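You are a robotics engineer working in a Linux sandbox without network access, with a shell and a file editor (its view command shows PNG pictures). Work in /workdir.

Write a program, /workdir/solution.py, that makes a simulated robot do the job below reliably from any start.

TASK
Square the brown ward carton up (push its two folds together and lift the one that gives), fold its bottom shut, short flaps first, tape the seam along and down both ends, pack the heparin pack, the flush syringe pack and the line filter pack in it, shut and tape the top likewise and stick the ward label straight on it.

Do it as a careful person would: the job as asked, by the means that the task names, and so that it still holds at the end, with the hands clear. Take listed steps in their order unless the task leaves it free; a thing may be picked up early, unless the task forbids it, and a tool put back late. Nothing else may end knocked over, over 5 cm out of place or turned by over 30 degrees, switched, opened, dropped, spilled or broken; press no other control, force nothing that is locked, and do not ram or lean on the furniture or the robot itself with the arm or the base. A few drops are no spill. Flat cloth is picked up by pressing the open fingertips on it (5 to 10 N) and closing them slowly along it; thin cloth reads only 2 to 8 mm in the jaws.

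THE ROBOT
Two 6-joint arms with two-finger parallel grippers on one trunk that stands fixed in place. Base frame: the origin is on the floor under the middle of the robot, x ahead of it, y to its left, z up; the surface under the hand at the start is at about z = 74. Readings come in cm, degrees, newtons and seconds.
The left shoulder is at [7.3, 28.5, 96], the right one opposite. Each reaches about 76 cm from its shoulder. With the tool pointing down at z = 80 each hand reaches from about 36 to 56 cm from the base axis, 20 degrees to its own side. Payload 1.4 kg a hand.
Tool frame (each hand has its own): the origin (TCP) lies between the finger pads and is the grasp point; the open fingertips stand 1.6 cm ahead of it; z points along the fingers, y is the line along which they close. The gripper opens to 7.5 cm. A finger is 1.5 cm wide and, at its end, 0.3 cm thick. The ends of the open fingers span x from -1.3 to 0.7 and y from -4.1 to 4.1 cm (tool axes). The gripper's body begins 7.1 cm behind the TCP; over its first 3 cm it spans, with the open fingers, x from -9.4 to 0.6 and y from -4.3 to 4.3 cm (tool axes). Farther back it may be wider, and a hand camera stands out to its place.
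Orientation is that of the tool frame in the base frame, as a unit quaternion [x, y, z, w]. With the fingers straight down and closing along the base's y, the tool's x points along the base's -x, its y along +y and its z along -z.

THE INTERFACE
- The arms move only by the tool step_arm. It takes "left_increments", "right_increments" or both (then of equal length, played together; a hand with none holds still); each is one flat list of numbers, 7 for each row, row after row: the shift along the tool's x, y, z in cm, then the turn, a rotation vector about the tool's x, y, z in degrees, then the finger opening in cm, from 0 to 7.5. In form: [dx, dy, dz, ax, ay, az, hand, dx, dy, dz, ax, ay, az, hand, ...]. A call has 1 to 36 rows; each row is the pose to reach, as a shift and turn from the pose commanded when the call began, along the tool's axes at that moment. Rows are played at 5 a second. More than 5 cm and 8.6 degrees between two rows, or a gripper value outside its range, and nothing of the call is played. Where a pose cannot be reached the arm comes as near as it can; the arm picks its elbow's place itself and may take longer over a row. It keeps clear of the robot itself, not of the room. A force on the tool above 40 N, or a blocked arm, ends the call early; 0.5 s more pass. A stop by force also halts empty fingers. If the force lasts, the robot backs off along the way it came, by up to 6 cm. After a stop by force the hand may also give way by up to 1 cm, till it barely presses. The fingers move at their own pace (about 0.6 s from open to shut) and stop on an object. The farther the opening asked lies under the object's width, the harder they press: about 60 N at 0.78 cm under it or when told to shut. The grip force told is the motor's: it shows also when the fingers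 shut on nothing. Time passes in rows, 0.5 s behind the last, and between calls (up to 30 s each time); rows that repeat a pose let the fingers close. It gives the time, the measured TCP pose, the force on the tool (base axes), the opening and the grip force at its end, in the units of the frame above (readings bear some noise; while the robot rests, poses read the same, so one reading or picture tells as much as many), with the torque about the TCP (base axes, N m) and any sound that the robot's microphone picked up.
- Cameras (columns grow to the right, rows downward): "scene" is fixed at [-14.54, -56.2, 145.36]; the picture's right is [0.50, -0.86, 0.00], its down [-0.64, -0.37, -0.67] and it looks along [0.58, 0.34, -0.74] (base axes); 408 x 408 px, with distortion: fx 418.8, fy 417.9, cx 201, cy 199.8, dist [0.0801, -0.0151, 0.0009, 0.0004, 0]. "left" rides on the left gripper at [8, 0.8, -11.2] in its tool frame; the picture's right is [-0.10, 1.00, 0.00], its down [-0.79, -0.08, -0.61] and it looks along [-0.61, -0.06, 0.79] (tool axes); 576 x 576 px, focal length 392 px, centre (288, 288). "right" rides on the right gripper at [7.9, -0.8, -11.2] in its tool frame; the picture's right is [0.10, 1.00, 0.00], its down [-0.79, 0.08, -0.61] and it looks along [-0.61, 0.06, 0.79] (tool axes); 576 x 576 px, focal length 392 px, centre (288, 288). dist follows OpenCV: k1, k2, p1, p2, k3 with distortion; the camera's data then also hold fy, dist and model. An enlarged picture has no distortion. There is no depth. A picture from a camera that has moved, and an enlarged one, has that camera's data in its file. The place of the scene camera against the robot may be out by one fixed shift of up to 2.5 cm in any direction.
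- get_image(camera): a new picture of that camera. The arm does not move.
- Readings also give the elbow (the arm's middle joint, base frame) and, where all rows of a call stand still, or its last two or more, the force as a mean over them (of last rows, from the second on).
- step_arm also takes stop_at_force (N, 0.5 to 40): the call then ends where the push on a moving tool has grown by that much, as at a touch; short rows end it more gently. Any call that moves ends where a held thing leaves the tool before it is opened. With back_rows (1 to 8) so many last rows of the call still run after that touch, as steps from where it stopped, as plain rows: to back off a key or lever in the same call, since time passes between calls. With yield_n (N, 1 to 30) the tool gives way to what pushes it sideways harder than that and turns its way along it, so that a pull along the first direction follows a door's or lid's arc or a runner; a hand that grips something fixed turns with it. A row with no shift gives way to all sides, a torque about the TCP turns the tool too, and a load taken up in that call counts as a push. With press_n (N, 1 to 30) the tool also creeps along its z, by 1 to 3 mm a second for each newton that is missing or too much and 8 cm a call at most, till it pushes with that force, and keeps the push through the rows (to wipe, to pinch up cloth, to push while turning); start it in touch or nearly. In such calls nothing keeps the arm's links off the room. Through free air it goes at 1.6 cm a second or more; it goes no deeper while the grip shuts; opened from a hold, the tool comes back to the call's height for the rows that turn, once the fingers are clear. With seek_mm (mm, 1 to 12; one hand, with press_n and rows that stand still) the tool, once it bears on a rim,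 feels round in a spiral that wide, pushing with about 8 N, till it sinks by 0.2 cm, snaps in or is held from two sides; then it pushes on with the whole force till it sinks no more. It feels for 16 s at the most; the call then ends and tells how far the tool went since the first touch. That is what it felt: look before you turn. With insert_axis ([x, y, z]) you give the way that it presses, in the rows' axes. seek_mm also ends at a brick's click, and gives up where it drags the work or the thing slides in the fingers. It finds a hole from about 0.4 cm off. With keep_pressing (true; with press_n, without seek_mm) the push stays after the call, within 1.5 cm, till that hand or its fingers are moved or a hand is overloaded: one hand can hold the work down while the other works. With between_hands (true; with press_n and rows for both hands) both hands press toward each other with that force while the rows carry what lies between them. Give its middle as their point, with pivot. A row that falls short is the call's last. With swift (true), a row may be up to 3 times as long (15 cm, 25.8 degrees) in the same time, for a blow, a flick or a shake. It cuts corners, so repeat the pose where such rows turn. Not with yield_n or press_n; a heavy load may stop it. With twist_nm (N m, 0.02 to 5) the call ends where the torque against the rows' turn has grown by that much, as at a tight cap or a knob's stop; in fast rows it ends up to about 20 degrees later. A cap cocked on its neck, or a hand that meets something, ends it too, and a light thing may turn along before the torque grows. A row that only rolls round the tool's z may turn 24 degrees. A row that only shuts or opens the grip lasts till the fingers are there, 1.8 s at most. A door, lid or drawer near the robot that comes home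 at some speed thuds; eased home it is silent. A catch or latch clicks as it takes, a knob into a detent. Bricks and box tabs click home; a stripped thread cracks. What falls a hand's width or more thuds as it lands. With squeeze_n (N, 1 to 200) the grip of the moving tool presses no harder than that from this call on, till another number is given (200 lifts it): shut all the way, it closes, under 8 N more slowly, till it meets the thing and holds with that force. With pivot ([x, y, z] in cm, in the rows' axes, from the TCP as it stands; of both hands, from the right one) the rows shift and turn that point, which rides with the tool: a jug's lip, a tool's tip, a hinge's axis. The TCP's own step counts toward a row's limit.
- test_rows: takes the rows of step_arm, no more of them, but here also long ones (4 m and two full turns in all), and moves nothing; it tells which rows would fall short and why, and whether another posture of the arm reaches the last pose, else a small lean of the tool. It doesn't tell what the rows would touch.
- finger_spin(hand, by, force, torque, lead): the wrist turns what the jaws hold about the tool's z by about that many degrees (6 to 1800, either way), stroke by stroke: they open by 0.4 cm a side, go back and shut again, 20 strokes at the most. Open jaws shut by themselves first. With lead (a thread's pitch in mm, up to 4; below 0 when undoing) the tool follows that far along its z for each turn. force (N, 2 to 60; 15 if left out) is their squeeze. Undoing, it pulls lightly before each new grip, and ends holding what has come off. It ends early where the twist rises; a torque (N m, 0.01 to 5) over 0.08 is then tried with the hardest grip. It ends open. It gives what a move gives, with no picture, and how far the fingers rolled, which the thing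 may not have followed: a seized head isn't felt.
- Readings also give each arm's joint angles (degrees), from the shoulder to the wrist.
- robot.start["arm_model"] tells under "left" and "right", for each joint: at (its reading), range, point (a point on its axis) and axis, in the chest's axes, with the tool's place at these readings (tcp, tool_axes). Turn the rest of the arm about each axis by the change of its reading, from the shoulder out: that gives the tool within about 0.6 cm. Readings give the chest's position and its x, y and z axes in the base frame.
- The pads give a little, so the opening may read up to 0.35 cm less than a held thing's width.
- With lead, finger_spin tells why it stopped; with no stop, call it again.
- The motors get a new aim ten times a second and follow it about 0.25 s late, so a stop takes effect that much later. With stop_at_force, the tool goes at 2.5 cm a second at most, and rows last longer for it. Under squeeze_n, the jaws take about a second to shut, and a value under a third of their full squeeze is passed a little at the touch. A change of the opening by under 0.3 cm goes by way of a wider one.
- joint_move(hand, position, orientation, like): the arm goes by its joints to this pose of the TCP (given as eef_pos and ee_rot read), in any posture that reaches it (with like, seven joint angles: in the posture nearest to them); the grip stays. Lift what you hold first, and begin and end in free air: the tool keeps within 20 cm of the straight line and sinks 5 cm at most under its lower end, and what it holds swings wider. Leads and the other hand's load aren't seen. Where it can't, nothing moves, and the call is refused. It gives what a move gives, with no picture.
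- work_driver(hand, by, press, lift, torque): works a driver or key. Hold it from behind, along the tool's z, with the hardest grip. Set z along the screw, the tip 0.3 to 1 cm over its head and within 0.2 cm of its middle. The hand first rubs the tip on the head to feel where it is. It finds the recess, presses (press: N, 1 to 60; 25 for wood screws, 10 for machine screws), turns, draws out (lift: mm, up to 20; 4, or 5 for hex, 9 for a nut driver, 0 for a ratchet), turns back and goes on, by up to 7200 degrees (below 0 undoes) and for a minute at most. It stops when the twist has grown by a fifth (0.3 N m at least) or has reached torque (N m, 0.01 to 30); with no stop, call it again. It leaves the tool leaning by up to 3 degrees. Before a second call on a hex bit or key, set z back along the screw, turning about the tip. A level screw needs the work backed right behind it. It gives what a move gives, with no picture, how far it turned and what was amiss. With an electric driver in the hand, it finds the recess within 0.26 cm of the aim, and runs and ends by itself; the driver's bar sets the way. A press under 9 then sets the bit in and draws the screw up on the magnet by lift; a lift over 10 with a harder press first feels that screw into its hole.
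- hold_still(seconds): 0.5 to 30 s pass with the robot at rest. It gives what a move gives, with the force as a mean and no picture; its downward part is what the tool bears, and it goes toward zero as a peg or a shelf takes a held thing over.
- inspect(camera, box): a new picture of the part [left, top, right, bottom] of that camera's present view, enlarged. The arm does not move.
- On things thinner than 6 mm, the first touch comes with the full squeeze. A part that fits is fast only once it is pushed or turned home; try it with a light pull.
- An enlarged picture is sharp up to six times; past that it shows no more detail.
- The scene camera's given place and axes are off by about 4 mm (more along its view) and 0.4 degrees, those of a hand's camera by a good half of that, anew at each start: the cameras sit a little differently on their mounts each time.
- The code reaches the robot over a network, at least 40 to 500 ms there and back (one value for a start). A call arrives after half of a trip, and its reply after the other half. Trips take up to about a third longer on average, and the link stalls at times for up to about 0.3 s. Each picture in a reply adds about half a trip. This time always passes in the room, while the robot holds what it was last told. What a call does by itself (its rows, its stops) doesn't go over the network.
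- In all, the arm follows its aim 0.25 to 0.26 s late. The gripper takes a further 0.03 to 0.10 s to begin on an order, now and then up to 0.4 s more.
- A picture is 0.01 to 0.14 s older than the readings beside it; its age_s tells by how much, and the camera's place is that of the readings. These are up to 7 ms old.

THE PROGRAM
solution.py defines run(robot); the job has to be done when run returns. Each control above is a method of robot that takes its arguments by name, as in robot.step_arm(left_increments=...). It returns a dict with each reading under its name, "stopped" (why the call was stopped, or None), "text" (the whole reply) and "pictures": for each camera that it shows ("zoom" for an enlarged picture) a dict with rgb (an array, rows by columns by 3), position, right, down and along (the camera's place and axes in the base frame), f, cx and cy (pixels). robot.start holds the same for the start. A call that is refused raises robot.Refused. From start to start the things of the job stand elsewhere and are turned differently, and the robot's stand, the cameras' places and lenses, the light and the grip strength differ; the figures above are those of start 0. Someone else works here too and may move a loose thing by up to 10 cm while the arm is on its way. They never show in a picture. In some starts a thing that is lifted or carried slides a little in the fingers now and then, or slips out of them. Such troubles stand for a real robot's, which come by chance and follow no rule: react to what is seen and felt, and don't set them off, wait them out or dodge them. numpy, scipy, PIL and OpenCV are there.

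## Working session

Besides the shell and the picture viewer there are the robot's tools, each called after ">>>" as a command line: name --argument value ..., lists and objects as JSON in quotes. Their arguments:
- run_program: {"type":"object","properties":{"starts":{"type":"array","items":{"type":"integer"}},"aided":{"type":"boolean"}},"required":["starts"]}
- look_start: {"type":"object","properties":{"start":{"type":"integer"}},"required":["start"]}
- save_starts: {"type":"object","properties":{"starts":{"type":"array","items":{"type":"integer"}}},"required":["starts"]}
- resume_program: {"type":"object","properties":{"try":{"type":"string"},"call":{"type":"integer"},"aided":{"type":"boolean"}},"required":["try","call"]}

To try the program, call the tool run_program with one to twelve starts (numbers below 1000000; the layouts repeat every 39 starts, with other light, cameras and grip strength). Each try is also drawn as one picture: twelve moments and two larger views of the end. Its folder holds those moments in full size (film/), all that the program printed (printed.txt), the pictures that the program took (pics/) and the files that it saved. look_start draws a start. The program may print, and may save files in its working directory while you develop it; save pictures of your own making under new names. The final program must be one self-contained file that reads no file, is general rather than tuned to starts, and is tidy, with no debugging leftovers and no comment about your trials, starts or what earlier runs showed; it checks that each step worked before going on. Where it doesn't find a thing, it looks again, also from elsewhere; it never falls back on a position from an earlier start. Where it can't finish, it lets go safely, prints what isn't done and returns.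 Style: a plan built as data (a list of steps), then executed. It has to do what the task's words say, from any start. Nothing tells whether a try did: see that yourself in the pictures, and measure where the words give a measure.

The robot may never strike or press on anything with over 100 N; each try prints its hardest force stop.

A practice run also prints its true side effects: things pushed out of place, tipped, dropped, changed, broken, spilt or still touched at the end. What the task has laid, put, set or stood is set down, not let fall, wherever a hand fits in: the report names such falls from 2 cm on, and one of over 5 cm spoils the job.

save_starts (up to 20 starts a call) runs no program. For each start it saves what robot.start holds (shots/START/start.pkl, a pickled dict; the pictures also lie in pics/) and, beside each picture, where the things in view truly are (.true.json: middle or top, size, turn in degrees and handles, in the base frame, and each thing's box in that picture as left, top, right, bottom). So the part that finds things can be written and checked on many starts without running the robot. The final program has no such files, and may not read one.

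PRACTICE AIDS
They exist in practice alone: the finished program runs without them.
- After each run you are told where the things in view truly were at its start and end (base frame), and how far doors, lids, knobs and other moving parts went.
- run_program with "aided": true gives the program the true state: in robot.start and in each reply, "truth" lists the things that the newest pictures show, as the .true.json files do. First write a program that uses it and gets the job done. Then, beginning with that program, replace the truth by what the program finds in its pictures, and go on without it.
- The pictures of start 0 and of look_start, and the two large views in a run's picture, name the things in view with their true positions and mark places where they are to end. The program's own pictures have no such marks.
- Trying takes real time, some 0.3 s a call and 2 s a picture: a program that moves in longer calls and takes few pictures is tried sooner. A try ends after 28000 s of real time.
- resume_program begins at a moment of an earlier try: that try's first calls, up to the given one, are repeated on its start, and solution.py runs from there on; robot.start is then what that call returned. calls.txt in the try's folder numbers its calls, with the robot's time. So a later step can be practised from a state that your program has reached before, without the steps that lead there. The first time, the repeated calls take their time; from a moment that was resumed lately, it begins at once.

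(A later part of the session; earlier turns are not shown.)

```bash
cd /workdir && cat src/m_label.py; cat src/n_plan.py
```

```text
# ---------------------------------------------------------------- the label; its frame has y along it, away from the end that is pinched

LABEL, LID = 'ward label', 0.6
PAPER = SHAPES[LABEL][1][1]
DROOPING = np.array([(x, y, -0.55 * (y + 5), 1) for x in (-3, 0, 3) for y in (-1, 1.5, 4)])
# Its places on the carton's top, each with a cost: lengthwise, beside the seam.
LABEL_SPOTS = [(abs(x) * 0.2 + abs(abs(y) - 2.8) * 0.5, level(x, y, LID, yaw)) for x in (0, -1.5, 1.5) for y in (2.8, -2.8, 1.5, -1.5) for yaw in (90, -90)]
PRESSES = np.array([(1.5, 1, 0), (2.3, 0.3, 0), (1.5, 3, 0), (2.3, 2.5, 0), (0, 2, 0), (0, 4, 0)])
SWERVE = 0.04  # pinched askew, the label turns by this share of that angle as it bends, and again as it is pressed flat
DABS = [(x, y + x / 6, 0) for y in (0.7, 2.1, 3.5, 4.8, -0.7, -2.1, -3.5, -4.8) for x in (0, 2.6, -2.6)]


def on_label(aside, pitch, roll):
    """A hand that pinches the label's free end, pointing this far off its length."""
    return placing(np.array([np.clip(aside / 20, -1.9, 1.9), -4.2, 0]), pointing(90 + aside, pitch, roll), TIP)


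class Labeller(Packer):
    label_way = label_place = None
    label_taken = False

    def fed_label(self):
        return foot(self.places[LABEL]) @ PAPER.pose

    def peeling(self, grip):
        """The hand's way before the label, onto it and off the feeder with it."""
        frame, back = self.fed_label(), unit(grip.R[:, 2] * [-1, -1, 0])
        return [frame @ (grip + shift) for shift in (back * 5.5, ZERO, (0, -0.5, 2), (0, -2.5, 5), back * 3 + (0, -7, 7))]

    def laying(self, goal, aside, pitch, roll):
        """The hand's way down with the label, which trails over the carton till it lies flat, and out from under it."""
        grip = on_label(aside, pitch, roll)
        return [goal @ (grip + shift) for shift in ((0, 3, 9), (0, 2, 4), Z * 0.9, unit(grip.R[:, 2] * [-1, -1, 0]) * 2.4 + (0, -1.4, 1.2))]

    def pressing(self, hand, grip, spot, place):
        """Where the other hand may press the label's far half down, and what this hand takes up meanwhile."""
        way = self.laying(self.carton.frame @ spot, *grip)
        return place.at(PRESSES * [-np.sign(grip[0] + 0.1), 1, 1]), np.vstack([arm_balls(hand, pose, 1.2) for pose in (way[2] + Z * 1.2, *way[2:])])

    def pressing_room(self, hand, grip, spot, place):
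        spots, taken = self.pressing(hand, grip, spot, place)
        return self.best(OTHER[hand], self.presses(OTHER[hand], spots), lambda pose: [pose], enough=1.1, opening=0, other=taken)[2]

    def best_label_way(self):
        """The worth of the best way, and that way: the hand, its grips at the feeder and over the carton, and the label's place there."""
        results = []
        for hand in SIDE:
            away = self.resting(OTHER[hand])
            gauge = self.gauge(hand, 3, (LABEL + ' 1',), away)
            grips = [(abs(aside + 50 * SIDE[hand]) * 0.01 + abs(pitch - 15) * 0.03, (aside, pitch, roll))
                     for aside in range(-90, 91, 10) for pitch in (8, 15, 22, 30) for roll in (-90, 90)]
            grips = [(cost + 3 * max(0, 0.6 - room), grip) for cost, grip in grips
                     for room in [gauge([pose + Z * 0.3 for pose in self.peeling(on_label(*grip))], 0)[0]] if room > 0.1]
            choices = [(cost + (pitch - 15) * 0.03, (grip, (grip[0], pitch, grip[2]))) for cost, grip in grips for pitch in (15, 24, 33)]
            for cost, spot in LABEL_SPOTS:
                score, choice, room, _ = self.best(hand, choices, lambda choice: [
                    pose + Z * 0.8 for pose in self.laying(self.carton.frame @ spot, *choice[1])[::-1]], enough=0.8, opening=1, other=away)
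                results += [(score - cost, hand, choice, spot)] * int(room > 0.1)
        best = -20, None
        for score, hand, (grip, over), spot in sorted(results, key=lambda result: -result[0]):
            if score > best[0]:
                room = self.pressing_room(hand, over, spot, spot)
                best = max(best, (score - 4 * max(0, 1 - room), (hand, grip, over, spot)), key=lambda pair: pair[0])
                print('   label way', hand, grip, over, spot.p, spot.yaw, round(score, 1), round(room, 1))  #dev
        return best

    def clear_feeder(self):
        """A carton that leaves only cramped grips on the label is set farther from the feeder, if the hands can carry it there."""
        here, fixed, sites = self.carton, Obstacles({**TRUNK, **self.things}, ('carton',)), []
        for shift in ((0, 0, 0), (-4, 0, 0), (-4, 4, 0), (0, 5, 0))[:1 if self.setbacks else None]:
            place = here.values[:3] + shift
            body = carried(foot(place), BODY)
            if not any(shift) or min(fixed.nearest(body)[0] - 1, self.desk.margin(body[:, :3]).min() + 1) > 0:
                self.stand(Carton([*place, *here.values[3:]], here.height))
                sites.append((self.best_label_way()[0] - 0.7 * any(shift), tuple(place)))
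                if sites[-1][0] > -0.8:
                    break
        self.stand(here)
        print('   label sites', np.round([s[0] for s in sites], 1))  #dev
        self.label_site = np.array(max(sites)[1])
        self.straighten('label_site')

    def peel_label(self):
        for _ in range(4):
            _, best = self.best_label_way()
            if not best:
                raise Trouble('no hand can take the label to the carton')
            hand, grip, over, spot = best
            self.rest(OTHER[hand])
            if self.locate(LABEL, hand) > 2.5:
                continue
            self.arrive(hand, self.peeling(on_label(*grip))[0], 3)
            seen = self.places[LABEL]
            if self.refine(self.look(hand), {LABEL: seen}) and np.hypot(*(self.places[LABEL] - seen)[:2]) < 2:
                break
        way = self.peeling(on_label(*grip))
        print('   label at', self.places[LABEL], check(self, LABEL))  #dev
        self.arrive(hand, way[0], 3)
        for back in np.outer((0, -0.7, -1.4), self.fed_label().R[:, 1]):
            insist(self.move, hand, way[1] + back, speed=1)
            self.settle(hand, tries=1)
            caught = self.grip(hand, 0) > 0.15
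            peek(self, 'label pinched', self.width(hand), label_miss(self, hand))  #dev
            if not caught:
                break
            insist(self.grip, hand, 3)
        else:
            self.move(hand, way[0])
            raise Trouble("the fingers keep catching the feeder's lip")
        for pose in way[2:]:
            insist(self.move, hand, pose + back, speed=0.7)
        peek(self, 'label peeled', self.width(hand), label_miss(self, hand))  #dev
        return hand, over, spot

    def label_waits(self):
        """Whether the label is still to be seen on its feeder."""
        with suppress(Trouble):
            return not self.label_taken and self.locate(LABEL, self.label_way[0]) >= 0
        return False

    def see_label(self, hand, guess, tilt=0):
        """Fits the carton, and the label whose pinched end is raised by this tilt, to a picture from this hand.

        Returns the label's place in the carton's frame, or None."""
        expected, height = np.r_[guess.p[:2], guess.yaw, self.carton.values], self.carton.height

        def paper(values):
            place = level(values[0], values[1], 0.25 + 5.7 * sin(tilt), values[2]) @ Pose(ZERO, turn(X * -tilt))
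            return [('pale', Box(Carton(values[3:], height).frame @ place, PAPER.size))]

        def both(values):
            return paper(values) + Carton(values[3:], height).parts()

        for distance, pitch in ((30, 60), (40, 85), (24, 40)):
            views = self.watch(hand, self.carton.frame.at(guess.p), distance, pitch)
            cover = Cover(views, ['pale', 'card'])
            _, first = climb(lambda values: cover.sums(both(values)[::-1])[0], expected, (1, 1, 5, 1, 1, 3, 0, 0, 0, 0, 0), 3)
            fit = Fit(views, both, expected, (2, 2, 10, 3, 3, 8, 1, 0.5, 0.5, 0.5, 0.5), start=first)
            count, match = agreement(views, paper(fit.values))
            print('   label seen', fit.values[:6], fit.doubt[:3], count, round(match, 2), label_on(self))  #dev
            if count >= 20 and match > 0.4:
                return level(*fit.values[:2], LID, fit.values[2])
        return None

    def lay_label(self, hand, grip, spot):
        """Trails the label onto the carton, corrects its place, and lets it go while the other hand presses it down."""
        goal = spot @ level(0, 0, 0, -SWERVE * grip[0])
        aim, self.load[hand] = goal @ level(0, 0, 0, -SWERVE * grip[0]), carried(on_label(*grip).inverse(), DROOPING)
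        self.arrive(hand, self.laying(self.carton.frame @ aim, *grip)[0])
        self.load[hand] = EMPTY
        for last in (False, False, False, True):
            way = self.laying(self.carton.frame @ aim, *grip)
            insist(self.move, hand, *way[1:3], speed=0.7)
            self.settle(hand, tries=1)
            found = self.see_label(OTHER[hand], goal, 5)
            if not found and not self.setbacks:
                raise Trouble('the label did not come along to the carton')
            self.label_taken |= bool(found)
            found = found or goal
            (shift, angle), mend = found.gap(goal), found.toward(goal, 0.8) @ found.inverse()
            fair = abs(found.p[1]) < 3.9 and angle < 5
            if last or shift < 1.3 and angle < 2.5 or fair and self.pressing_room(hand, grip, mend @ aim, mend @ found) < 0.3:
                break
            aim = mend @ aim
            insist(self.move, hand, way[1], speed=1)
        spots, taken = self.pressing(hand, grip, aim, found)
        holder = self.hold_down(OTHER[hand], spots, -Z * 10, other=taken)
        peek(self, 'label held', label_on(self))  #dev
        insist(self.grip, hand, 1.2)
        insist(self.move, hand, way[3], speed=0.6)
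        self.let_go(OTHER[hand], holder)
        peek(self, 'label left', label_on(self))  #dev
        self.label_place = found

    def press_label(self, frame):
        """The right hand's shut fingertips press the label down all over, from its middle toward its ends."""
        def dabs(R):
            return [placing(frame.at(spot), R, TIP) for spot in DABS]

        R = self.choose('right', postures('right', frame.p, range(-40, 41, 10), range(30, 71, 10), (-90, 0, 90), 55),
                        lambda R: [dabs(R)[k] + Z * 0.5 for k in (10, 11, -2, -1)], opening=0, skip=('carton',), enough=2)
        self.arrive('right', dabs(R)[0] + Z * 3, 0)
        way = [step for pose in dabs(R) for step in (pose + Z * 1.2, pose + Z * 0.3, *[pushing('right', pose, -Z * 9)] * 3, pose + Z * 0.6, pose + Z * 1.2)]
        self.move('right', *way, way[-1] + Z * 6)

    def stick_label(self):
        self.find_carton(loose=0)
        if not self.label_place:
            if not self.label_way or self.label_waits():
                self.label_way = self.peel_label()
            self.lay_label(*self.label_way)
        hand = self.label_way[0]
        self.rest(OTHER[hand], hand)
        self.label_place = self.see_label('right', self.label_place)
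        if self.label_place:
            self.press_label(self.carton.frame @ self.label_place)
            self.label_place = self.see_label('right', self.label_place)
        if not self.label_place:
            self.grip(hand, 0)
            raise Trouble('the label has not stayed on the carton')
        if abs(wrap(self.label_place.yaw - 90, 180)) > 8:
            raise Trouble('the label does not lie straight on the carton')


# ---------------------------------------------------------------- the job

PLAN = [('find the things', 'survey'),
        ('square the carton up', 'square_up'),
        ('lay the tape gun ready', 'stage_gun'),
        ("fold the bottom's short flaps", 'fold_short_flaps', 149),
        ("fold the bottom's long flaps", 'fold_long_flaps', 'site'),
        ('tape the bottom', 'tape'),
        ('turn the carton over', 'turn_over'),
        ('find a place for packing', 'choose_pack_site'),
        *[('pack the ' + name, 'pack', name) for name in PACKS],
        ('set the carton out for folding', 'straighten', 'turn_site'),
        ("fold the top's short flaps", 'fold_short_flaps', 140),
        ("fold the top's long flaps", 'fold_long_flaps', 'turn_site'),
        ('tape the top', 'tape'),
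        ('make room at the label feeder', 'clear_feeder'),
        ('stick the label on', 'stick_label'),
        ('put the tape gun back', 'return_gun'),
        ('clear the hands', 'rest', 'left', 'right')]


class Job(Labeller):
    def back_off(self, hand):
        """Lets go of what is pinched, and takes a hand out of a tight spot by the freest way."""
        self.sent[hand], self.lag[hand] = self.read(hand), Pose()
        self.take_stock(hand)
        here = self.command[hand]
        if self.opening[hand] == 0 and self.width(hand) > 0.1 and not len(self.load[hand]):
            if not self.carton and here.p[2] > TABLE + 20:
                self.move(hand, here + Z * (TABLE + 19 - here.p[2]), speed=1.5)
            insist(self.grip, hand, min(OPEN, self.width(hand) + 2.2))
            insist(self.move, hand, self.command[hand] @ Pose(Z * -6), speed=1.5)
        for _ in range(5):
            here, gauge = self.command[hand], self.gauge(hand)
            if gauge([here])[0] > 1.2:
                return
            ways = [unit(Z * up - here.R[:, 2] * back) * 4 for up, back in ((1, 0), (1, 1), (0, 1))]
            insist(self.move, hand, here + max(ways, key=lambda way: gauge([here + way / 2])[0] + gauge([here + way])[0]), speed=1.2)

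    def free_hands(self):
        """Lays back what is held, or notes where it fell, and brings both hands to rest."""
        self.load['left'] = EMPTY
        if self.held and not self.holds():
            self.put(self.held, (*(self.pose('right') @ self.hold.inverse()).p[:2], self.lying.yaw))
            self.dropped, self.held = self.held, None
        if not self.held:
            self.release()
        for hand in SIDE:
            self.back_off(hand)
        self.rest('left')
        if self.held:
            self.lay(self.held, self.lying, OPEN)
        self.rest('right')

    def attempt(self, words, step, *arguments):
        """Does one step of the plan; after trouble it frees the hands, looks again and tries anew. True, if it worked."""
        for self.setbacks in range(5):
            try:
                if self.setbacks and self.carton:
                    self.find_carton(loose=12)
                if self.dropped == GUN:
                    self.retrieve_gun()
                    self.dropped = None
                getattr(self, step)(*arguments)
                return True
            except Exception as trouble:
                print('Trouble while trying to %s: %s' % (words, trouble))
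                where(trouble)  #dev
            for _ in range(2):
                try:
                    self.free_hands()
                    break
                except Exception as trouble:
                    print('Trouble while freeing the hands: %s' % trouble)
                    where(trouble)  #dev
        return False


def run(robot):
    job = Job(robot)
    first = begin(job)  #dev
    for k, step in enumerate(PLAN):
        if not first <= k < LAST: continue  #dev
        LOG['step'] = step[1]; t = time.time()  #dev
        if not job.attempt(*step):
            print('Not done: ' + '; '.join(words for words, *_ in PLAN[k:]))
            return
        ended(job, k, t)  #dev
    print('The carton is packed, taped and labelled.')
```

```bash
cd /workdir && awk '/== 13 /{f=1} f' runs/102_start1090/log.txt | cut -c1-260 | tail -75
```

```text
   fallen right [ 19.  -68.6  13.    0.    0. ] 1345 0.85 [None, None, None]
   fallen right [ 18.8 -68.6  14.    0.5   1.5] 2035 0.85 [None, None, None]
   stage [ 17. -68. -13.] [ 17. -68. -12.] [ 15. -70. -22.]
   take tape gun -0.02
   take tape gun -0.01
   gun in hand [-0.3 -0.1 -0.5  0.   0.   0. ] [-0.17  0.   -0.39  0.02 -0.48 -0.  ] [0.37 0.37 0.4  1.4  1.29 1.4 ] 40 0.87 [ 0.01 -0.05  0.03] 
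#670 shut [ 8.89  0.16 -0.51]
 -14.2,-5.1: 0.0 0.2 -0.1;  ! 672 ['heard: rip']
 -12.4,-4.8: 1.0 0.5 -0.4 rip; -12.4,-4.6: 0.4 0.2 -0.2;  ! 674 ['heard: rip']
 -12.4,-3.6: 0.3 -0.0 0.0 rip; -12.4,-2: 0.5 -0.1 0.2;  ! 676 ['heard: rip']
 -12.4,0.2: 0.3 0.1 -0.2 rip;  ! 677 ['heard: rip']
 -12.05,1.2: -3.8 -0.3 0.0 rip; -11.2,1.6: -3.5 -0.4 0.4; -8,1.6: -0.9 0.5 0.3;  ! 680 ['heard: rip']
 -4,1.6: 0.0 0.2 0.3 rip;  ! 681 ['heard: rip']
 -0.3,1.6: -0.1 0.1 0.2 rip;#681 half
   hold [ 3.  -5.7  0.6] [-0.72  0.27 -0.64] (np.float64(1.7469744497952397), 'arm')
  ! 689 ['heard: rip, rip']
 3.5,1.6: 0.2 0.3 0.1 rip rip;  ! 690 ['heard: rip']
 7,1.6: 0.2 0.3 0.0 rip;  ! 691 ['heard: rip, rip']
 10.5,1.6: 0.3 -0.3 0.1 rip rip; 13.4,1: -0.8 0.2 1.0; 13.1,-1: -0.0 -0.1 0.6;  ! 697 ['heard: rip']
 12.3,-1.3: 0.4 -0.1 -0.3 rip;  ! 699 ['heard: rip']
 12.3,-2.4: 0.5 -0.0 -0.3 rip;  ! 701 ['heard: rip']
 12.3,-3.5: 0.5 -0.0 -0.1 rip; 12.3,-4.6: 0.4 -0.0 -0.0;  ! 703 ['heard: snap, rip']
 12.3,-4.7: 0.5 0.0 0.1 snap rip;#703 down
 13.2,-4.8: 1.1 -0.4 -0.4; 13.5,-4.8: 1.0 0.2 -0.4; 15.3,-4.8: 1.2 0.3 -0.6; 18,-5.5: 1.1 -0.0 -0.5; 20.5,-6: 1.1 -0.2 -0.5;  ! 709 ['heard: snap']
 23,-6.5: 1.1 -0.3 -0.2 snap;   carton [ 41.3 -24.  124.1  -0.1  90.   90.   90.   90. ] 290 0.97 
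   carton [ 41.3 -23.7 124.4  -0.1  90.   90.   90.   90. ] 124 0.98 
   tape ##################### ##############.....
== 14 tape #724 351s cpu 99 
   label way right (50, 30, 90) (50, 33, 90) [ 0.  -2.8  0.6] 90.0 -0.2 1.1
   label sites [-0.2]
== 15 clear_feeder #724 1s cpu 100 
   carton [ 41.3 -24.  124.2  -0.3  90.   90.   90.   90. ] 286 0.98 
   label way right (50, 30, 90) (50, 33, 90) [ 0.  -2.8  0.6] 90.0 -0.2 1.1
   label way right (50, 30, 90) (50, 33, 90) [ 0.  -2.8  0.6] 90.0 -0.2 1.1
   label way right (50, 30, 90) (50, 33, 90) [ 0.  -2.8  0.6] 90.0 -0.2 1.1
   label way right (50, 30, 90) (50, 33, 90) [ 0.  -2.8  0.6] 90.0 -0.2 1.1
   label at [  68.73  -33.25 -127.04] 
#753 label pinched 0.03 None
#756 label peeled 0.03 None
   label seen [ -1.24  -1.86  80.8   41.22 -23.89 122.71] [0.13 0.08 1.37] 46 1.0 
   label seen [ -1.21  -1.91  81.17  41.62 -22.97 128.52] [0.12 0.08 1.25] 49 1.0 
   label seen [ -0.69  -1.92  81.37  41.82 -21.92 134.77] [0.12 0.08 1.08] 53 0.98 
   label seen [ -1.1   -1.91  80.82  41.64 -20.88 140.05] [0.11 0.07 1.1 ] 57 0.98 
   hold [-2.32 -3.23  0.6 ] [-0.71  0.28 -0.64] (np.float64(1.0956245314624924), 'carton outer flap')
#781 label held 
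#784 label left 
   label seen [ -0.79  -2.36  80.79  41.17 -21.05 140.79] [0.08 0.08 1.03] 69 1.0 
   label seen [ -0.76  -2.33  80.95  41.2  -20.96 140.96] [0.08 0.07 0.99] 70 1.0 
Trouble while trying to stick the label on: the label does not lie straight on the carton
TROUBLE 799 Trouble ['stick_label:2667']
   carton [ 41.9 -20.9 140.8   0.1  90.2  86.8  90.   86.5] 247 1.0 
   carton [ 41.9 -20.9 140.7   0.1  90.2  86.8  90.   86.5] 251 1.0 
   label seen [ -0.79  -2.5   80.72  41.92 -20.8  140.51] [1.97 0.41 4.31] 70 1.0 
   label seen [ -0.79  -2.52  81.1   42.03 -20.72 140.42] [1.98 0.4  4.27] 69 0.99 
Trouble while trying to stick the label on: the label does not lie straight on the carton
TROUBLE 822 Trouble ['stick_label:2667']
   carton [ 42.  -21.  140.5  -0.2  90.4  85.   90.9  87.5] 253 1.0 
   carton [ 42.1 -21.  140.5  -0.2  90.4  85.   90.9  87.5] 254 1.0 
   label seen [ -0.74  -2.6   81.57  42.24 -20.77 140.28] [0.32 0.13 2.35] 48 0.7 
   label seen [ -0.78  -2.57  81.56  42.31 -20.72 140.28] [0.33 0.13 2.53] 55 0.79 
Trouble while trying to stick the label on: the label does not lie straight on the carton
TROUBLE 843 Trouble ['stick_label:2667']
   carton [ 42.2 -20.9 140.6   0.1  91.1  85.1  90.9  86.5] 255 1.0 
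   carton [ 42.3 -20.9 140.6   0.1  91.1  85.1  90.9  86.5] 254 1.0 
   label seen [ -0.79  -2.59  81.58  42.42 -20.78 140.14] [1.98 0.39 4.33] 52 0.75 
   label seen [ -0.79  -2.59  81.6   43.02 -20.5  140.35] [1.98 0.41 4.79] 56 0.82 
Trouble while trying to stick the label on: the label does not lie straight on the carton
TROUBLE 864 Trouble ['stick_label:2667']
   carton [ 42.9 -20.8 140.6   0.   91.7  85.1  90.9  86.7] 256 1.0 
   carton [ 43.  -20.7 140.7   0.   91.7  85.1  90.9  86.7] 244 1.0 
   label seen [ -0.76  -2.57  81.6   43.07 -20.54 140.35] [0.38 0.2  3.76] 56 0.8 
   label seen [ -0.76  -2.58  81.87  43.17 -20.41 140.29] [0.38 0.2  3.74] 46 0.65 
Trouble while trying to stick the label on: the label does not lie straight on the carton
TROUBLE 888 Trouble ['stick_label:2667']
Not done: stick the label on; put the tape gun back; clear the hands
```

```bash
cd /workdir && awk '/== 16 /{f=1} f' runs/102_start1065/log.txt | cut -c1-200 | head -60; grep -n "def return_gun" -B45 -A50 src/j_tape.py
```

```text
== 16 stick_label #788 160s cpu 112 
   take tape gun -0.02
   slide tape gun right [  3.96 -53.92] [  4.87 -48.44] -7 room 2.5
   touch 0.2 0.24 0   touch 0.5 0.55 1   touch 0.8 0.71 10   touch 1.1 0.78 21   slide tape gun right [  4.37 -51.85] [  4.87 -48.44] -20 room 3.4
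   touch 0.2 0.16 0   touch 0.5 0.39 -1   touch 0.8 0.74 0   touch 1.1 0.85 13   touch 1.4 0.93 26   slide tape gun right [  4.27 -51.97] [  4.87 -48.44] -20 room 3.5
   touch 0.2 0.15 0   touch 0.5 0.44 0   touch 0.8 0.82 2   touch 1.1 0.92 11   touch 1.4 0.98 23Trouble while trying to put the tape gun back: the tape gun does not slide back to its place
TROUBLE 844 Trouble ['return_gun:1926']
   carton [ 39.1 -21.2 125.2  -0.4  90.5  87.7  90.3  87.4] 269 0.97 
Trouble while trying to put the tape gun back: there is no room to turn the tape gun
TROUBLE 852 Trouble ['return_gun:1920', 'turn_gun:1877']
   carton [ 39.2 -21.3 125.3  -0.2  90.5  85.4  90.4  85.7] 262 0.97 
   take tape gun -0.02
   slide tape gun right [  4.36 -53.71] [  4.87 -48.44] -8 room 2.5
   touch 0.2 0.16 0   touch 0.5 0.53 0   touch 0.8 0.83 6   touch 1.1 0.9 14   touch 1.4 0.97 24   slide tape gun right [  4.67 -52.01] [  4.87 -48.44] -17 room 3.4
   touch 0.2 0.18 0   touch 0.5 0.44 0   touch 0.8 0.8 1   touch 1.1 0.97 7   touch 1.4 1.05 22   slide tape gun right [  4.55 -51.98] [  4.87 -48.44] -18 room 3.5
   touch 0.2 0.21 1   touch 0.5 0.49 2   touch 0.8 0.85 1   touch 1.1 1.0 11   touch 1.4 1.05 20Trouble while trying to put the tape gun back: the tape gun does not slide back to its place
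TROUBLE 917 Trouble ['return_gun:1926']
   carton [ 39.2 -21.4 125.4  -0.7  91.   84.9  90.6  88.5] 265 0.97 
   take tape gun 0.0
   slide tape gun right [  4.23 -53.6 ] [  4.87 -48.44] -8 room 2.5
   touch 0.2 0.24 0   touch 0.5 0.56 1   touch 0.8 0.8 1   touch 1.1 0.94 9   touch 1.4 1.03 19   slide tape gun right [  4.58 -51.66] [  4.87 -48.44] -18 room 3.4
   touch 0.2 0.27 0   touch 0.5 0.54 1   touch 0.8 0.88 1   touch 1.1 1.01 10   touch 1.4 1.1 25   slide tape gun right [  4.57 -51.66] [  4.87 -48.44] -18 room 3.4
   touch 0.2 0.27 1   touch 0.5 0.54 1   touch 0.8 0.78 0   touch 1.1 1.01 13   touch 1.4 1.1 24  ! 992 ["right hand out of reach, approached as far as the arm can: row 5 (row 5: the arm would meet th
Trouble while trying to put the tape gun back: the tape gun does not slide back to its place
TROUBLE 998 Trouble ['return_gun:1926']
   carton [ 39.2 -21.5 125.4  -0.8  92.   85.   90.7  89.1] 268 0.97 
   take tape gun 0.01
   slide tape gun right [  4.08 -53.69] [  4.87 -48.44] -8 room 2.5
   touch 0.2 0.07 1   touch 0.5 0.47 0   touch 0.8 0.74 1   touch 1.1 0.93 4   touch 1.4 0.99 17   slide tape gun right [  4.68 -52.  ] [  4.87 -48.44] -20 room 3.5
   touch 0.2 0.15 0   touch 0.5 0.44 0   touch 0.8 0.78 1   touch 1.1 1.0 8   touch 1.4 1.07 22   slide tape gun right [  4.64 -51.92] [  4.87 -48.44] -21 room 3.4
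   touch 0.2 0.29 0   touch 0.5 0.52 0   touch 0.8 0.88 1   touch 1.1 1.0 11   touch 1.4 1.09 24Trouble while trying to put the tape gun back: the tape gun does not slide back to its place
TROUBLE 1067 Trouble ['return_gun:1926']
Not done: put the tape gun back; clear the hands
98-                best = max(best, (min(room, hand_room), grip, frames), key=lambda way: way[0])
99-            if best[0] > 1.5:
100-                break
101-        return best
102-
103-    def turn_gun(self, place):
104-        for _ in range(4):
105-            room, grip, frames = self.turning_way(place)
106-            if room < -0.5 - 0.3 * self.setbacks:
107-                raise Trouble('there is no room to turn the tape gun')
108-            if self.hover(GUN, grip, 5) and self.take(GUN, grip, 5, HANDLE, Z * 0.7):
109-                self.move('right', *[frame @ grip + Z * 0.7 for frame in frames[1:]], speed=1.5, spin=4)
110-                self.lay(GUN, place, 5)
111-                if self.locate(GUN, 'right', self.look('right')) < 2:
112-                    return
113-        raise Trouble('the tape gun could not be turned')
114-
115-    def stage_gun(self):
116-        """Lays the gun where the working grip can be taken, out of the carton's way."""
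117-        self.shift_until(GUN, lambda frame, slack: self.turning_grip(frame)[1] > 0.4 + 0.8 * slack, force=9)
118-        here = self.places[GUN]
119-        self.gun_start = here if self.gun_start is None else self.gun_start
120-        fixed, gauge = Obstacles(self.things, (GUN,)), self.gauge('right', 4.5, (GUN, 'table', 'arm'))
121-        zone, places = self.claim(), []
122-        for shift in product(range(-10, 17, 2), range(-10, 17, 2), range(-10, 121, 10)):
123-            place = self.gun_start + shift
124-            frame = foot(place)
125-            room = gauge(self.grip_keys(frame, WORKING_GRIP), 0.5)[0]
126-            if room > 0.5:
127-                balls = carried(frame, BALLS[GUN])
128-                room = min(room, fixed.nearest(balls)[0], between(balls, zone) + 1, self.desk.margin(frame.at(HUB)) - 4,
129-                           Obstacles(TRUNK).nearest(balls + [0, 0, 4, 0])[0], 2)
130-                places += [(np.hypot(*(place - here)[:2]) * 0.05 + abs(shift[2]) * 0.005 - room, tuple(place))] * int(room > 0.3)
131-        best = -0.5 - 0.3 * self.setbacks, None
132-        for _, place in sorted(places)[:40]:
133-            best = max(best, (self.turning_way(place)[0] if any(place != here) else 2, place), key=lambda pair: pair[0])
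134-            if best[0] > 0:
135-                break
136-        if best[1] is None:
137-            raise Trouble('there is no place to lay the tape gun ready')
138-        self.gun_stage = np.array(best[1])
139-        print('   stage', self.gun_home.round(), self.gun_start.round(), self.gun_stage.round())  #dev
140-        if any(self.gun_stage != here):
141-            self.turn_gun(self.gun_stage)
142-
143:    def return_gun(self):
144-        def lies_at(place, angle):
145-            return max(np.divide(foot(self.places[GUN]).gap(foot(place)), (2.5, angle))) < 1
146-
147-        self.rest('left')
148-        self.locate(GUN, 'right')
149-        if not (lies_at(self.gun_start, 10) or lies_at(self.gun_home, 24)):
150-            self.turn_gun(self.gun_start)
151-        for _ in range(3):
152-            if lies_at(self.gun_home, 24):
153-                return
154-            here = foot(self.places[GUN])
155-            self.slide(GUN, [here.toward(foot(self.gun_home), share) for share in np.linspace(0, 1, 8)], 9)
156-        raise Trouble('the tape gun does not slide back to its place')
157-
158-    def upright(self, x, z, tilt, y=0):
159-        """The right hand's pose for the roller at this place in the carton's frame."""
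160-        R = np.column_stack([heading(180, -tilt), heading(180, 90 - tilt), Y])
161-        return self.carton.frame @ placing(np.array([x, y, z]), R, ROLLER) @ self.hold
162-
163-    def bearing_on(self, pose, force):
164-        """The command that carries the gun at this pose and presses its roller on with this force."""
165-        roller, middle, lift = self.hold.local(ROLLER), self.hold.local(GUN_MIDDLE), Z * GUN_WEIGHT
166-        return pushing('right', pose, force + lift, roller, cross(pose.R @ (middle - roller), lift) * 0.01)
167-
168-    def check_gun(self):
169-        """The left hand looks how the gun lies in the right one, and where that puts it against the carton. True, if it is fit to work."""
170-        views = self.watch('left', self.carton.frame.at(0, 0, 7), 42, 35, OPEN)
171-        tool, height = self.pose('right'), self.carton.height
172-
173-        def hold(values):
174-            return Pose(self.hold.p + values[:3], turn(values[3:]) @ self.hold.R)
175-
176-        def gun(values):
177-            return [('tape', box) for colour, box in parts_of(GUN, tool @ hold(values).inverse()) if colour != 'red']
178-
179-        cover, spread = Cover(views, ['tape']), np.array([1.2, 0.4, 1, 1.5, 6, 1.5])
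180-        _, start = climb(lambda values: cover.sums(gun(values))[0] - 5 * ((values / spread) ** 2).sum(), np.zeros(6), spread, 3)
181-        fit = Fit(views, lambda values: gun(values[:6]) + Carton(values[6:], height).parts(), np.r_[np.zeros(6), self.carton.values],
182-                  np.r_[spread, 0.5, 0.5, 1.5, 1.5, 5, 5, 5, 5], self.calibration, start=np.r_[start, self.carton.values])
183-        count, match = agreement(views, gun(fit.values[:6]), self.screens())
184-        print('   gun in hand', start, fit.values[:6], fit.doubt[:6], count, round(match, 2), (fit.values[6:] - self.carton.values)[:3], gun_miss(self, tool @ hold(fit.values[:6]).inverse(), fit.values[6:]))  #dev
185-        if count < 15 or match < 0.5 or abs(fit.values[4]) > 14:
186-            return False
187-        self.learn(fit)
188-        self.hold = (tool @ hold(fit.values[:6]).inverse()).inverse() @ self.pose('right')
189-        self.stand(Carton(fit.values[6:], height))
190-        return True
191-
192-    def fetch_gun(self):
193-        for _ in range(4):
```

```bash
cd /workdir && for d in runs/102_* runs/101_*; do echo "$d: $(grep -c 'label way' $d/log.txt) $(grep 'label way' $d/log.txt | tail -1 | cut -c13-80) $(grep 'label at' $d/log.txt | tail -1)"; grep -E 'label seen|label held' $d/log.txt | head -7 | awk '{ if ($0 ~ /held/) printf " | "; else {gsub(/\[/," "); gsub(/\]/," "); printf "(%s %s %s c%s) ", $3,$4,$5,$8} } END {print ""}'; done
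```

```text
runs/102_start1065: 2  right (20, 15, -90) (20, 15, -90) [0.  2.8 0.6] 90.0 0.4 1.0    label at [  65.84   -8.4  -136.34] 
(-0.7 1.88 90.72 c124.2)  | (-0.49 1.51 89.96 c124.94) (-0.52 1.54 90.23 c124.87) 
runs/102_start1069: 2  right (60, 15, -90) (60, 24, -90) [ 0.  -2.8  0.6] 90.0 0.4 1.0    label at [ 79.53  -9.29 211.84] 
(-0.3 -2.64 86.18 c124.26)  | (0.19 -3.07 86.94 c124.48) (0.19 -3.02 87.26 c124.21) 
runs/102_start1072: 6  right (30, 15, -90) (30, 15, -90) [1.5 2.8 0.6] 90.0 0.3 1.1    label at [  73.92  -16.39 -134.78] 
(1.05 2.54 87.65 c123.4)  | (1.7 2.31 89.38 c123.87) (1.68 2.32 89.04 c122.88) 
runs/102_start1075: 2  right (30, 15, -90) (30, 15, -90) [0.  2.8 0.6] 90.0 0.5 1.2    label at [  78.69  -15.44 -127.53] 
(-0.92 2.21 88.34 c129.46)  | (-0.19 1.83 89.03 c130.22) (-0.18 1.85 89.21 c130.42) 
runs/102_start1076: 2  right (40, 15, -90) (40, 15, -90) [0.  2.8 0.6] 90.0 0.6 1.2    label at [ 71.72 -14.11 213.13] 
(-1.14 2.58 89.32 c123.02)  | (-0.43 2.16 90.71 c124.27) (-0.49 2.18 89.99 c126.03) 
runs/102_start1077: 14  right (30, 30, -90) (30, 15, -90) [ 0.  -2.8  0.6] 90.0 -0.1 1.1    label at [  70.29  -24.22 -109.4 ] 
(-1.11 -4.18 92.48 c122.85) (-0.34 -2.93 88.71 c123.25)  | (0.19 -3.39 90.1 c123.92) (0.19 -3.38 90.24 c123.8) 
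runs/102_start1083: 2  left (-40, 15, -90) (-40, 15, -90) [ 0.  -2.8  0.6] 90.0 0.7 1.2    label at [  67.53  -11.11 -106.76] 
(0.41 -2.14 88.75 c123.55) (0.2 -2.46 90.67 c123.3)  | (0.11 -3.03 86.73 c123.74) (0.16 -3.04 86.98 c123.6) 
runs/102_start1084: 0  

runs/102_start1085: 14  right (50, 22, -90) (50, 24, -90) [ 0.  -2.8  0.6] 90.0 0.3 1.1    label at [ 73.17 -23.08 223.89] 
(-0.91 -2.88 86.35 c121.21)  | (0. -3.36 87.23 c121.73) (-0.02 -3.42 87.82 c120.29) 
runs/102_start1086: 2  right (40, 15, -90) (40, 15, -90) [0.  2.8 0.6] 90.0 0.6 1.2    label at [ 69.31  -8.23 210.84] 
(-0.01 1.77 89.66 c121.02)  | (0.31 1.48 91.5 c122.73) (0.28 1.52 91.33 c122.7) 
runs/102_start1087: 3  right (40, 30, -90) (40, 15, -90) [ 0.  -2.8  0.6] 90.0 0.2 1.2    label at [  71.95  -19.44 -123.88] 
(-0.96 -2.95 87.57 c123.87)  | (-0.82 -3.36 91.32 c124.14) (-0.81 -3.36 91.42 c123.67) 
runs/102_start1090: 5  right (50, 30, 90) (50, 33, 90) [ 0.  -2.8  0.6] 90.0 -0.2 1.1    label at [  68.73  -33.25 -127.04] 
(-1.24 -1.86 80.8 c122.71) (-1.21 -1.91 81.17 c128.52) (-0.69 -1.92 81.37 c134.77) (-1.1 -1.91 80.82 c140.05)  | (-0.79 -2.36 80.79 c140.79) (-0.76 -2.33 80.95 c140.96) 
runs/101_start1024: 1  right (50, 15, -90) (50, 24, -90) [ 0.  -2.8  0.6] 90.0 0.5 1.1    label at [ 74.26  -5.26 211.17] 
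(-0.19 -3.74 88.33 c125.54)  | (0.47 -3.76 91.36 c123.36) (0.46 -3.75 91.23 c123.29) 
runs/101_start1026: 1  right (20, 15, -90) (20, 15, -90) [0.  2.8 0.6] 90.0 0.4 1.1    label at [  65.99   -8.72 -135.97] 
(-0.1 2.08 89.88 c124.74)  | (-0.11 1.83 90.38 c125.64) (-0.08 1.81 89.97 c126.89) 
runs/101_start1028: 1  right (40, 15, -90) (40, 15, -90) [0.  2.8 0.6] 90.0 0.6 1.1    label at [  77.84  -11.   -134.35] 
(-0.53 2.89 89.09 c123.24)  | (0.24 2.57 89.48 c124.12) (0.23 2.55 89.26 c124.26) 
runs/101_start1029: 2  right (30, 15, -90) (30, 15, -90) [0.  2.8 0.6] 90.0 0.5 1.0    label at [ 71.79 -18.8  208.04] 
(-0.76 -3.04 89.92 c123.51)  | (0.05 -3.61 92.58 c124.29) (0.04 -3.61 92.81 c124.17) 
runs/101_start1034: 3  right (30, 15, -90) (30, 15, -90) [1.5 2.8 0.6] 90.0 0.3 1.1    label at [ 73.61 -14.5  225.71] 
(0.7 2.62 89.69 c122.83)  | (1.57 2.17 91.29 c123.94) (1.54 2.19 91.17 c123.44) 
runs/101_start1036: 0  

runs/101_start1038: 30  right (10, 30, -90) (10, 24, -90) [-1.5  2.8  0.6] 90.0 -0.8 0.5    label at [  70.25  -24.07 -109.9 ] 
(1.47 2.71 90.83 c123.03) (1.47 2.5 92.7 c127.77) (-0.61 2.43 94.5 c123.47) (0.61 2.5 89.35 c124.75) 
runs/101_start1039: 1  right (40, 30, -90) (40, 15, -90) [0.  2.8 0.6] 90.0 0.2 1.2    label at [  59.46   -8.87 -134.78] 
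(-0.43 1.81 92.9 c122.69) (-0.42 2.58 89.12 c122.74)  | (-0.08 2.27 91.24 c124.45) (-0.1 2.28 91.29 c124.99) 
runs/101_start1040: 1  right (50, 15, -90) (50, 24, -90) [ 0.  -2.8  0.6] 90.0 0.5 1.2    label at [ 76.98  -8.78 211.91] 
(0.26 -3.87 91.34 c123.53) (-0.17 -2.88 89.58 c122.78)  | (0.45 -3.29 94.32 c123.08) (0.46 -3.26 94.51 c123.03) 
runs/101_start1041: 12  right (10, 15, -90) (10, 15, -90) [-1.5  1.5  0.6] 90.0 -0.6 0.4    label at [ 75.28 -25.87 225.43] 
(1.35 2.74 90.66 c124.72) (0.05 2.63 88.69 c125.08) (1.11 2.9 91.4 c124.25)  | (1.99 2.37 90.03 c125.26) (1.96 2.38 90.1 c124.55) 
runs/101_start1042: 1  right (40, 15, -90) (40, 15, -90) [0.  2.8 0.6] 90.0 0.6 1.2    label at [ 73.99 -13.8  206.77] 
(-0.08 2.7 90.19 c123.16)  | (0.12 2.39 92.59 c123.47) (0.09 2.38 92.32 c124.84) 
runs/101_start1043: 2  left (0, 15, -90) (0, 15, -90) [ 0.  -2.8  0.6] 90.0 0.2 1.0    label at [ 69.07 -17.81 226.16] 
(-1.2 -2.87 90.11 c125.65)  | (-1.28 -3.41 90.1 c125.91) (-0.9 -3.42 90.14 c125.72) 
```

```bash
cd /workdir && cat src/f_scene.py | sed -n 1,170p; sed -n 735,785p runs/102_start1090/calls.txt | cut -c1-160
```

```text
# ---------------------------------------------------------------- keeping track of things

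POSTS = [('right', -68, 19, 98, 98, 0), ('left', -32, 34, 106, 70, 0), ('right', -25, 21, 100, 92, 25), ('right', 15, 26, 104, 78, -25),
         ('right', 12, 32, 110, 62, 0), ('right', -55, 24, 103, 80, 0), ('left', -52, 34, 107, 70, 20), ('left', -60, 26, 102, 86, -20)]
MORE_POSTS = [('left', 0, 22, 99, 94, 0), ('left', -15, 27, 104, 76, 0), ('left', 5, 27, 104, 76, 0), ('left', -30, 26, 100, 92, 0),
              ('left', 25, 27, 104, 76, 0), ('left', -40, 42, 106, 62, 0), ('right', -90, 22, 100, 90, 0), ('right', -40, 30, 104, 76, 0),
              ('right', 0, 40, 104, 66, 0)]


class Scene(Eyes):
    def __init__(self, robot):
        super().__init__(robot)
        self.places, self.desk, self.carton, self.other_shapes = {}, None, None, ()

    def put(self, name, place):
        """Notes where a thing lies on the table; None, if it no longer does."""
        self.places.pop(name, None)
        self.things = {key: box for key, box in self.things.items() if not key.startswith(name)}
        if place is not None:
            self.places[name] = np.array((*place.p[:2], place.yaw) if isinstance(place, Pose) else place, float)
            self.things.update({'%s %d' % (name, k): box for k, (_, box) in enumerate(parts_of(name, place))})

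    def stand(self, carton):
        self.carton, self.other_shapes = carton, ()
        self.things = {key: box for key, box in self.things.items() if not key.startswith('carton')}
        if carton:
            self.things.update(carton.boxes())

    def screens(self):
        return list(self.carton.boxes().values()) if self.carton else []

    def spot(self, views, name):
        """Looks for a thing in the pictures, on this job's part of the table."""
        def allowed(point):
            point = [point[0], point[1], TABLE]
            near = name not in self.places or np.hypot(*(self.places[name][:2] - point[:2])) < 26
            return near and self.desk.margin(point) > -2 and (name not in PACKS or self.desk.frame.local(point)[1] > self.desk.border + 15)

        if name in PACKS:
            others = [box for other, place in self.places.items() if other in (*PACKS, 'tape gun') and other != name for _, box in parts_of(other, place)]
            views = [view.without(others) for view in views]
        found = search(views, name, allowed, self.places.get(name), self.screens())
        if not found or found[1] < (0.72 if name in PACKS else 0.68):
            return None
        period = 360 if name in ('tape gun', 'ward label') else 180
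        usual = self.places[name][2] if name in self.places else self.desk.yaw + 90
        return np.r_[found[0][:2], usual + wrap(found[0][2] - usual, period)]

    def refine(self, views, fresh):
        """Fits all things to the pictures, starting from these fresh places. False, if the pictures do not bear those out."""
        guess = {**self.places, **fresh}

        def model(values):
            return [part for name, place in zip(guess, values.reshape(-1, 3)) for part in parts_of(name, place)]

        spread = [(3, 3, 10) if name in fresh else (1, 1, 3) for name in guess]
        fit = Fit(views, model, np.ravel(list(guess.values())), np.ravel(spread), self.calibration, screens=self.screens())
        places, doubts = (dict(zip(guess, numbers.reshape(-1, 3))) for numbers in (fit.values, fit.doubt))
        for name in fresh:
            others = [box for other in places if other != name for _, box in parts_of(other, places[other]) if type(box) is Box]
            count, share = agreement(views, parts_of(name, places[name]), self.screens() + others)
            if count < 12 or share < 0.45 or doubts[name][2] > 5:
                return False
        self.learn(fit)
        for name, place in places.items():
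            self.put(name, place)
        return True

    def survey(self):
        self.things, views = {'what may stand on the table': Box(Pose([50, 0, 80]), (200, 200, 12))}, []
        for hand, *numbers in POSTS:
            self.travel(hand, post(hand, *numbers), 0)
            views += self.look(hand)
        more = list(MORE_POSTS)
        while not self.map_table(views):
            free = [(hand, *numbers) for hand, *numbers in more if self.gauge(hand)([post(hand, *numbers)])[0] > 1]
            if not free:
                raise Trouble('could not find: ' + ', '.join(name for name in SHAPES if name not in self.places))
            for hand, *numbers in free[:2]:
                more.remove((hand, *numbers))
                self.travel(hand, post(hand, *numbers))
                views += self.look(hand)
        self.gun_home = self.places['tape gun']

    def map_table(self, views):
        """Finds the table and all the things in the pictures; True, if none is missing."""
        found = search(views, 'flat carton', lambda point: True)
        if not found:
            return False
        fit = Fit(views, lambda place: parts_of('flat carton', place), found[0], (5, 5, 10), self.calibration, (40, 28, 18, 10, 6, 4, 3))
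        self.desk, self.places = Desk(views, fit.values), {}
        self.things.update(self.desk.boxes)
        views = [view.without(self.desk.boxes.values()) for view in views]
        self.places['flat carton'] = np.r_[fit.values[:2], self.desk.yaw + 90 + wrap(fit.values[2] - self.desk.yaw - 90, 180)]
        for name in ['tape gun', 'ward label', *PACKS, *PACKS]:
            self.places.pop(name, None)
            place = self.spot(views, name)
            if place is not None:
                self.places[name] = place
            elif name not in PACKS:
                return False
            if name == 'tape gun':
                self.desk.border = self.desk.frame.local(carried(foot(place), BALLS[name])[:, :3])[:, 1].min() - 7
        if len(self.places) < len(SHAPES):
            return False
        self.things = {**self.desk.boxes, 'other work': Box(self.desk.frame @ Pose([60, self.desk.border - 30, 0]), (200, 60, 18))}
        return self.refine(views, dict(self.places))

    def middle(self, name):
        return foot(self.places[name]).at(Z * MARKS[name][1])

    def locate(self, name, hand, views=()):
        """Finds a thing anew: in these pictures, else by looking for it from farther and farther off. Returns how far it has moved."""
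        before, views = self.places[name], list(views)
        for eye, distance in [(None, 0)] * bool(views) + [(hand, 34), (hand, 50), (OTHER[hand], 50), (hand, 62), (OTHER[hand], 62)]:
            if eye:
                if eye != hand:
                    self.rest(hand)
                with suppress(Trouble):
                    views += self.watch(eye, self.middle(name), distance + 10 * (name == 'flat carton'))
                if eye != hand:
                    self.rest(eye)
            latest = [view.without(self.desk.boxes.values()) for view in views[-2:]]
            place = self.spot(latest, name) if latest else None
            # Shade hides parts of things, so one picture is not enough to show that a thing has turned or a pack has moved.
            doubtful = place is None or len(latest) < 2 and (abs(place[2] - before[2]) > 30 or name in PACKS and np.hypot(*(place - before)[:2]) > 2)
            if not doubtful and self.refine(latest, {name: place}):
                return max(np.hypot(*(self.places[name] - before)[:2]), abs(self.places[name][2] - before[2]) / 6)
        raise Trouble('the %s is nowhere to be seen' % name)

    def fit_carton(self, views, carton, loose):
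        """Fits a standing carton to the pictures; loose is how far its flaps may be from where they are expected."""
        guess, spread = carton.values, np.array([5, 5, 15, 1 + loose] + [0.5 + loose] * 4)
        screens = [box for name in self.places for _, box in parts_of(name, self.places[name]) if type(box) is Box]
        cover = Cover(views, ['card'], screens=screens)

        def model(values):
            return Carton(values, carton.height).parts()

        def covered(values):
            return cover.sums(model(values))[0] - 40 * (((values - guess) / spread) ** 2).sum()

        starts = guess + np.outer((0, -15, 15), np.eye(8)[2])
        _, values = max((climb(covered, start, (3, 3, 10, 0, 0, 0, 0, 0), 2) for start in starts), key=lambda pair: pair[0])
        fit = Fit(views, model, guess, spread, self.calibration, screens=screens, start=climb(covered, values, spread / 3, 2)[1])
        print('   carton', fit.values.round(1), fit.count, round(fit.match, 2), carton_miss(fit.values))  #dev
        return fit

    def find_carton(self, *others, loose=4):
        """Looks at the standing carton with both hands, and from other places if that is not enough.

        Others are further shapes that it may have, if a flap did not go as it should. Returns the views."""
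        views, self.other_shapes = [], self.other_shapes + others
        for distance, pitch in ((44, 55), (36, 75), (52, 35)):
            for hand in SIDE:
                views += self.watch(hand, self.carton.frame.at(0, 0, -1), distance, pitch)
            fits = []
            for carton in (self.carton, *self.other_shapes):
                if not fits or fits[0][0].match < 0.9:
                    fits.append((self.fit_carton(views[-4:], carton, loose), carton.height))
            fit, height = max(fits, key=lambda pair: pair[0].match)
            if fit.count > 50 and fit.match > 0.72 and max(fit.doubt[:3] / (1, 1, 2.5)) < 1:
                self.learn(fit)
                self.stand(Carton(fit.values, height))
                return views
        raise Trouble('the carton is not standing where it was')
735 1502.3 s get_image
736 1505.7 s step_arm
737 1506.6 s step_arm
738 1506.7 s get_image
739 1510.9 s step_arm
740 1511.0 s get_image
741 1514.6 s step_arm
742 1515.5 s step_arm
743 1515.6 s get_image
744 1520.0 s step_arm
745 1520.2 s get_image
746 1523.6 s step_arm
747 1524.5 s step_arm
748 1524.6 s get_image
749 1525.7 s step_arm
750 1526.6 s step_arm
751 1528.5 s step_arm
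752 1529.3 s step_arm
753 1531.0 s step_arm
754 1532.2 s step_arm
755 1534.1 s step_arm
756 1537.0 s step_arm
757 1538.7 s step_arm
758 1539.5 s step_arm
759 1543.0 s step_arm
760 1543.4 s test_rows
761 1543.6 s test_rows
762 1548.0 s step_arm
763 1548.2 s get_image
764 1550.0 s step_arm
765 1552.3 s step_arm
766 1553.3 s step_arm
767 1553.5 s test_rows
768 1553.7 s get_image
769 1555.6 s step_arm
770 1557.8 s step_arm
771 1558.1 s test_rows
772 1558.2 s get_image
773 1560.2 s step_arm
774 1562.4 s step_arm
775 1563.3 s step_arm
776 1563.5 s get_image
777 1564.9 s test_rows
778 1567.9 s step_arm
779 1568.8 s step_arm
780 1570.3 s step_arm
781 1572.1 s step_arm
782 1573.8 s step_arm
783 1575.7 s step_arm
784 1578.0 s step_arm
785 1578.2 s test_rows
```

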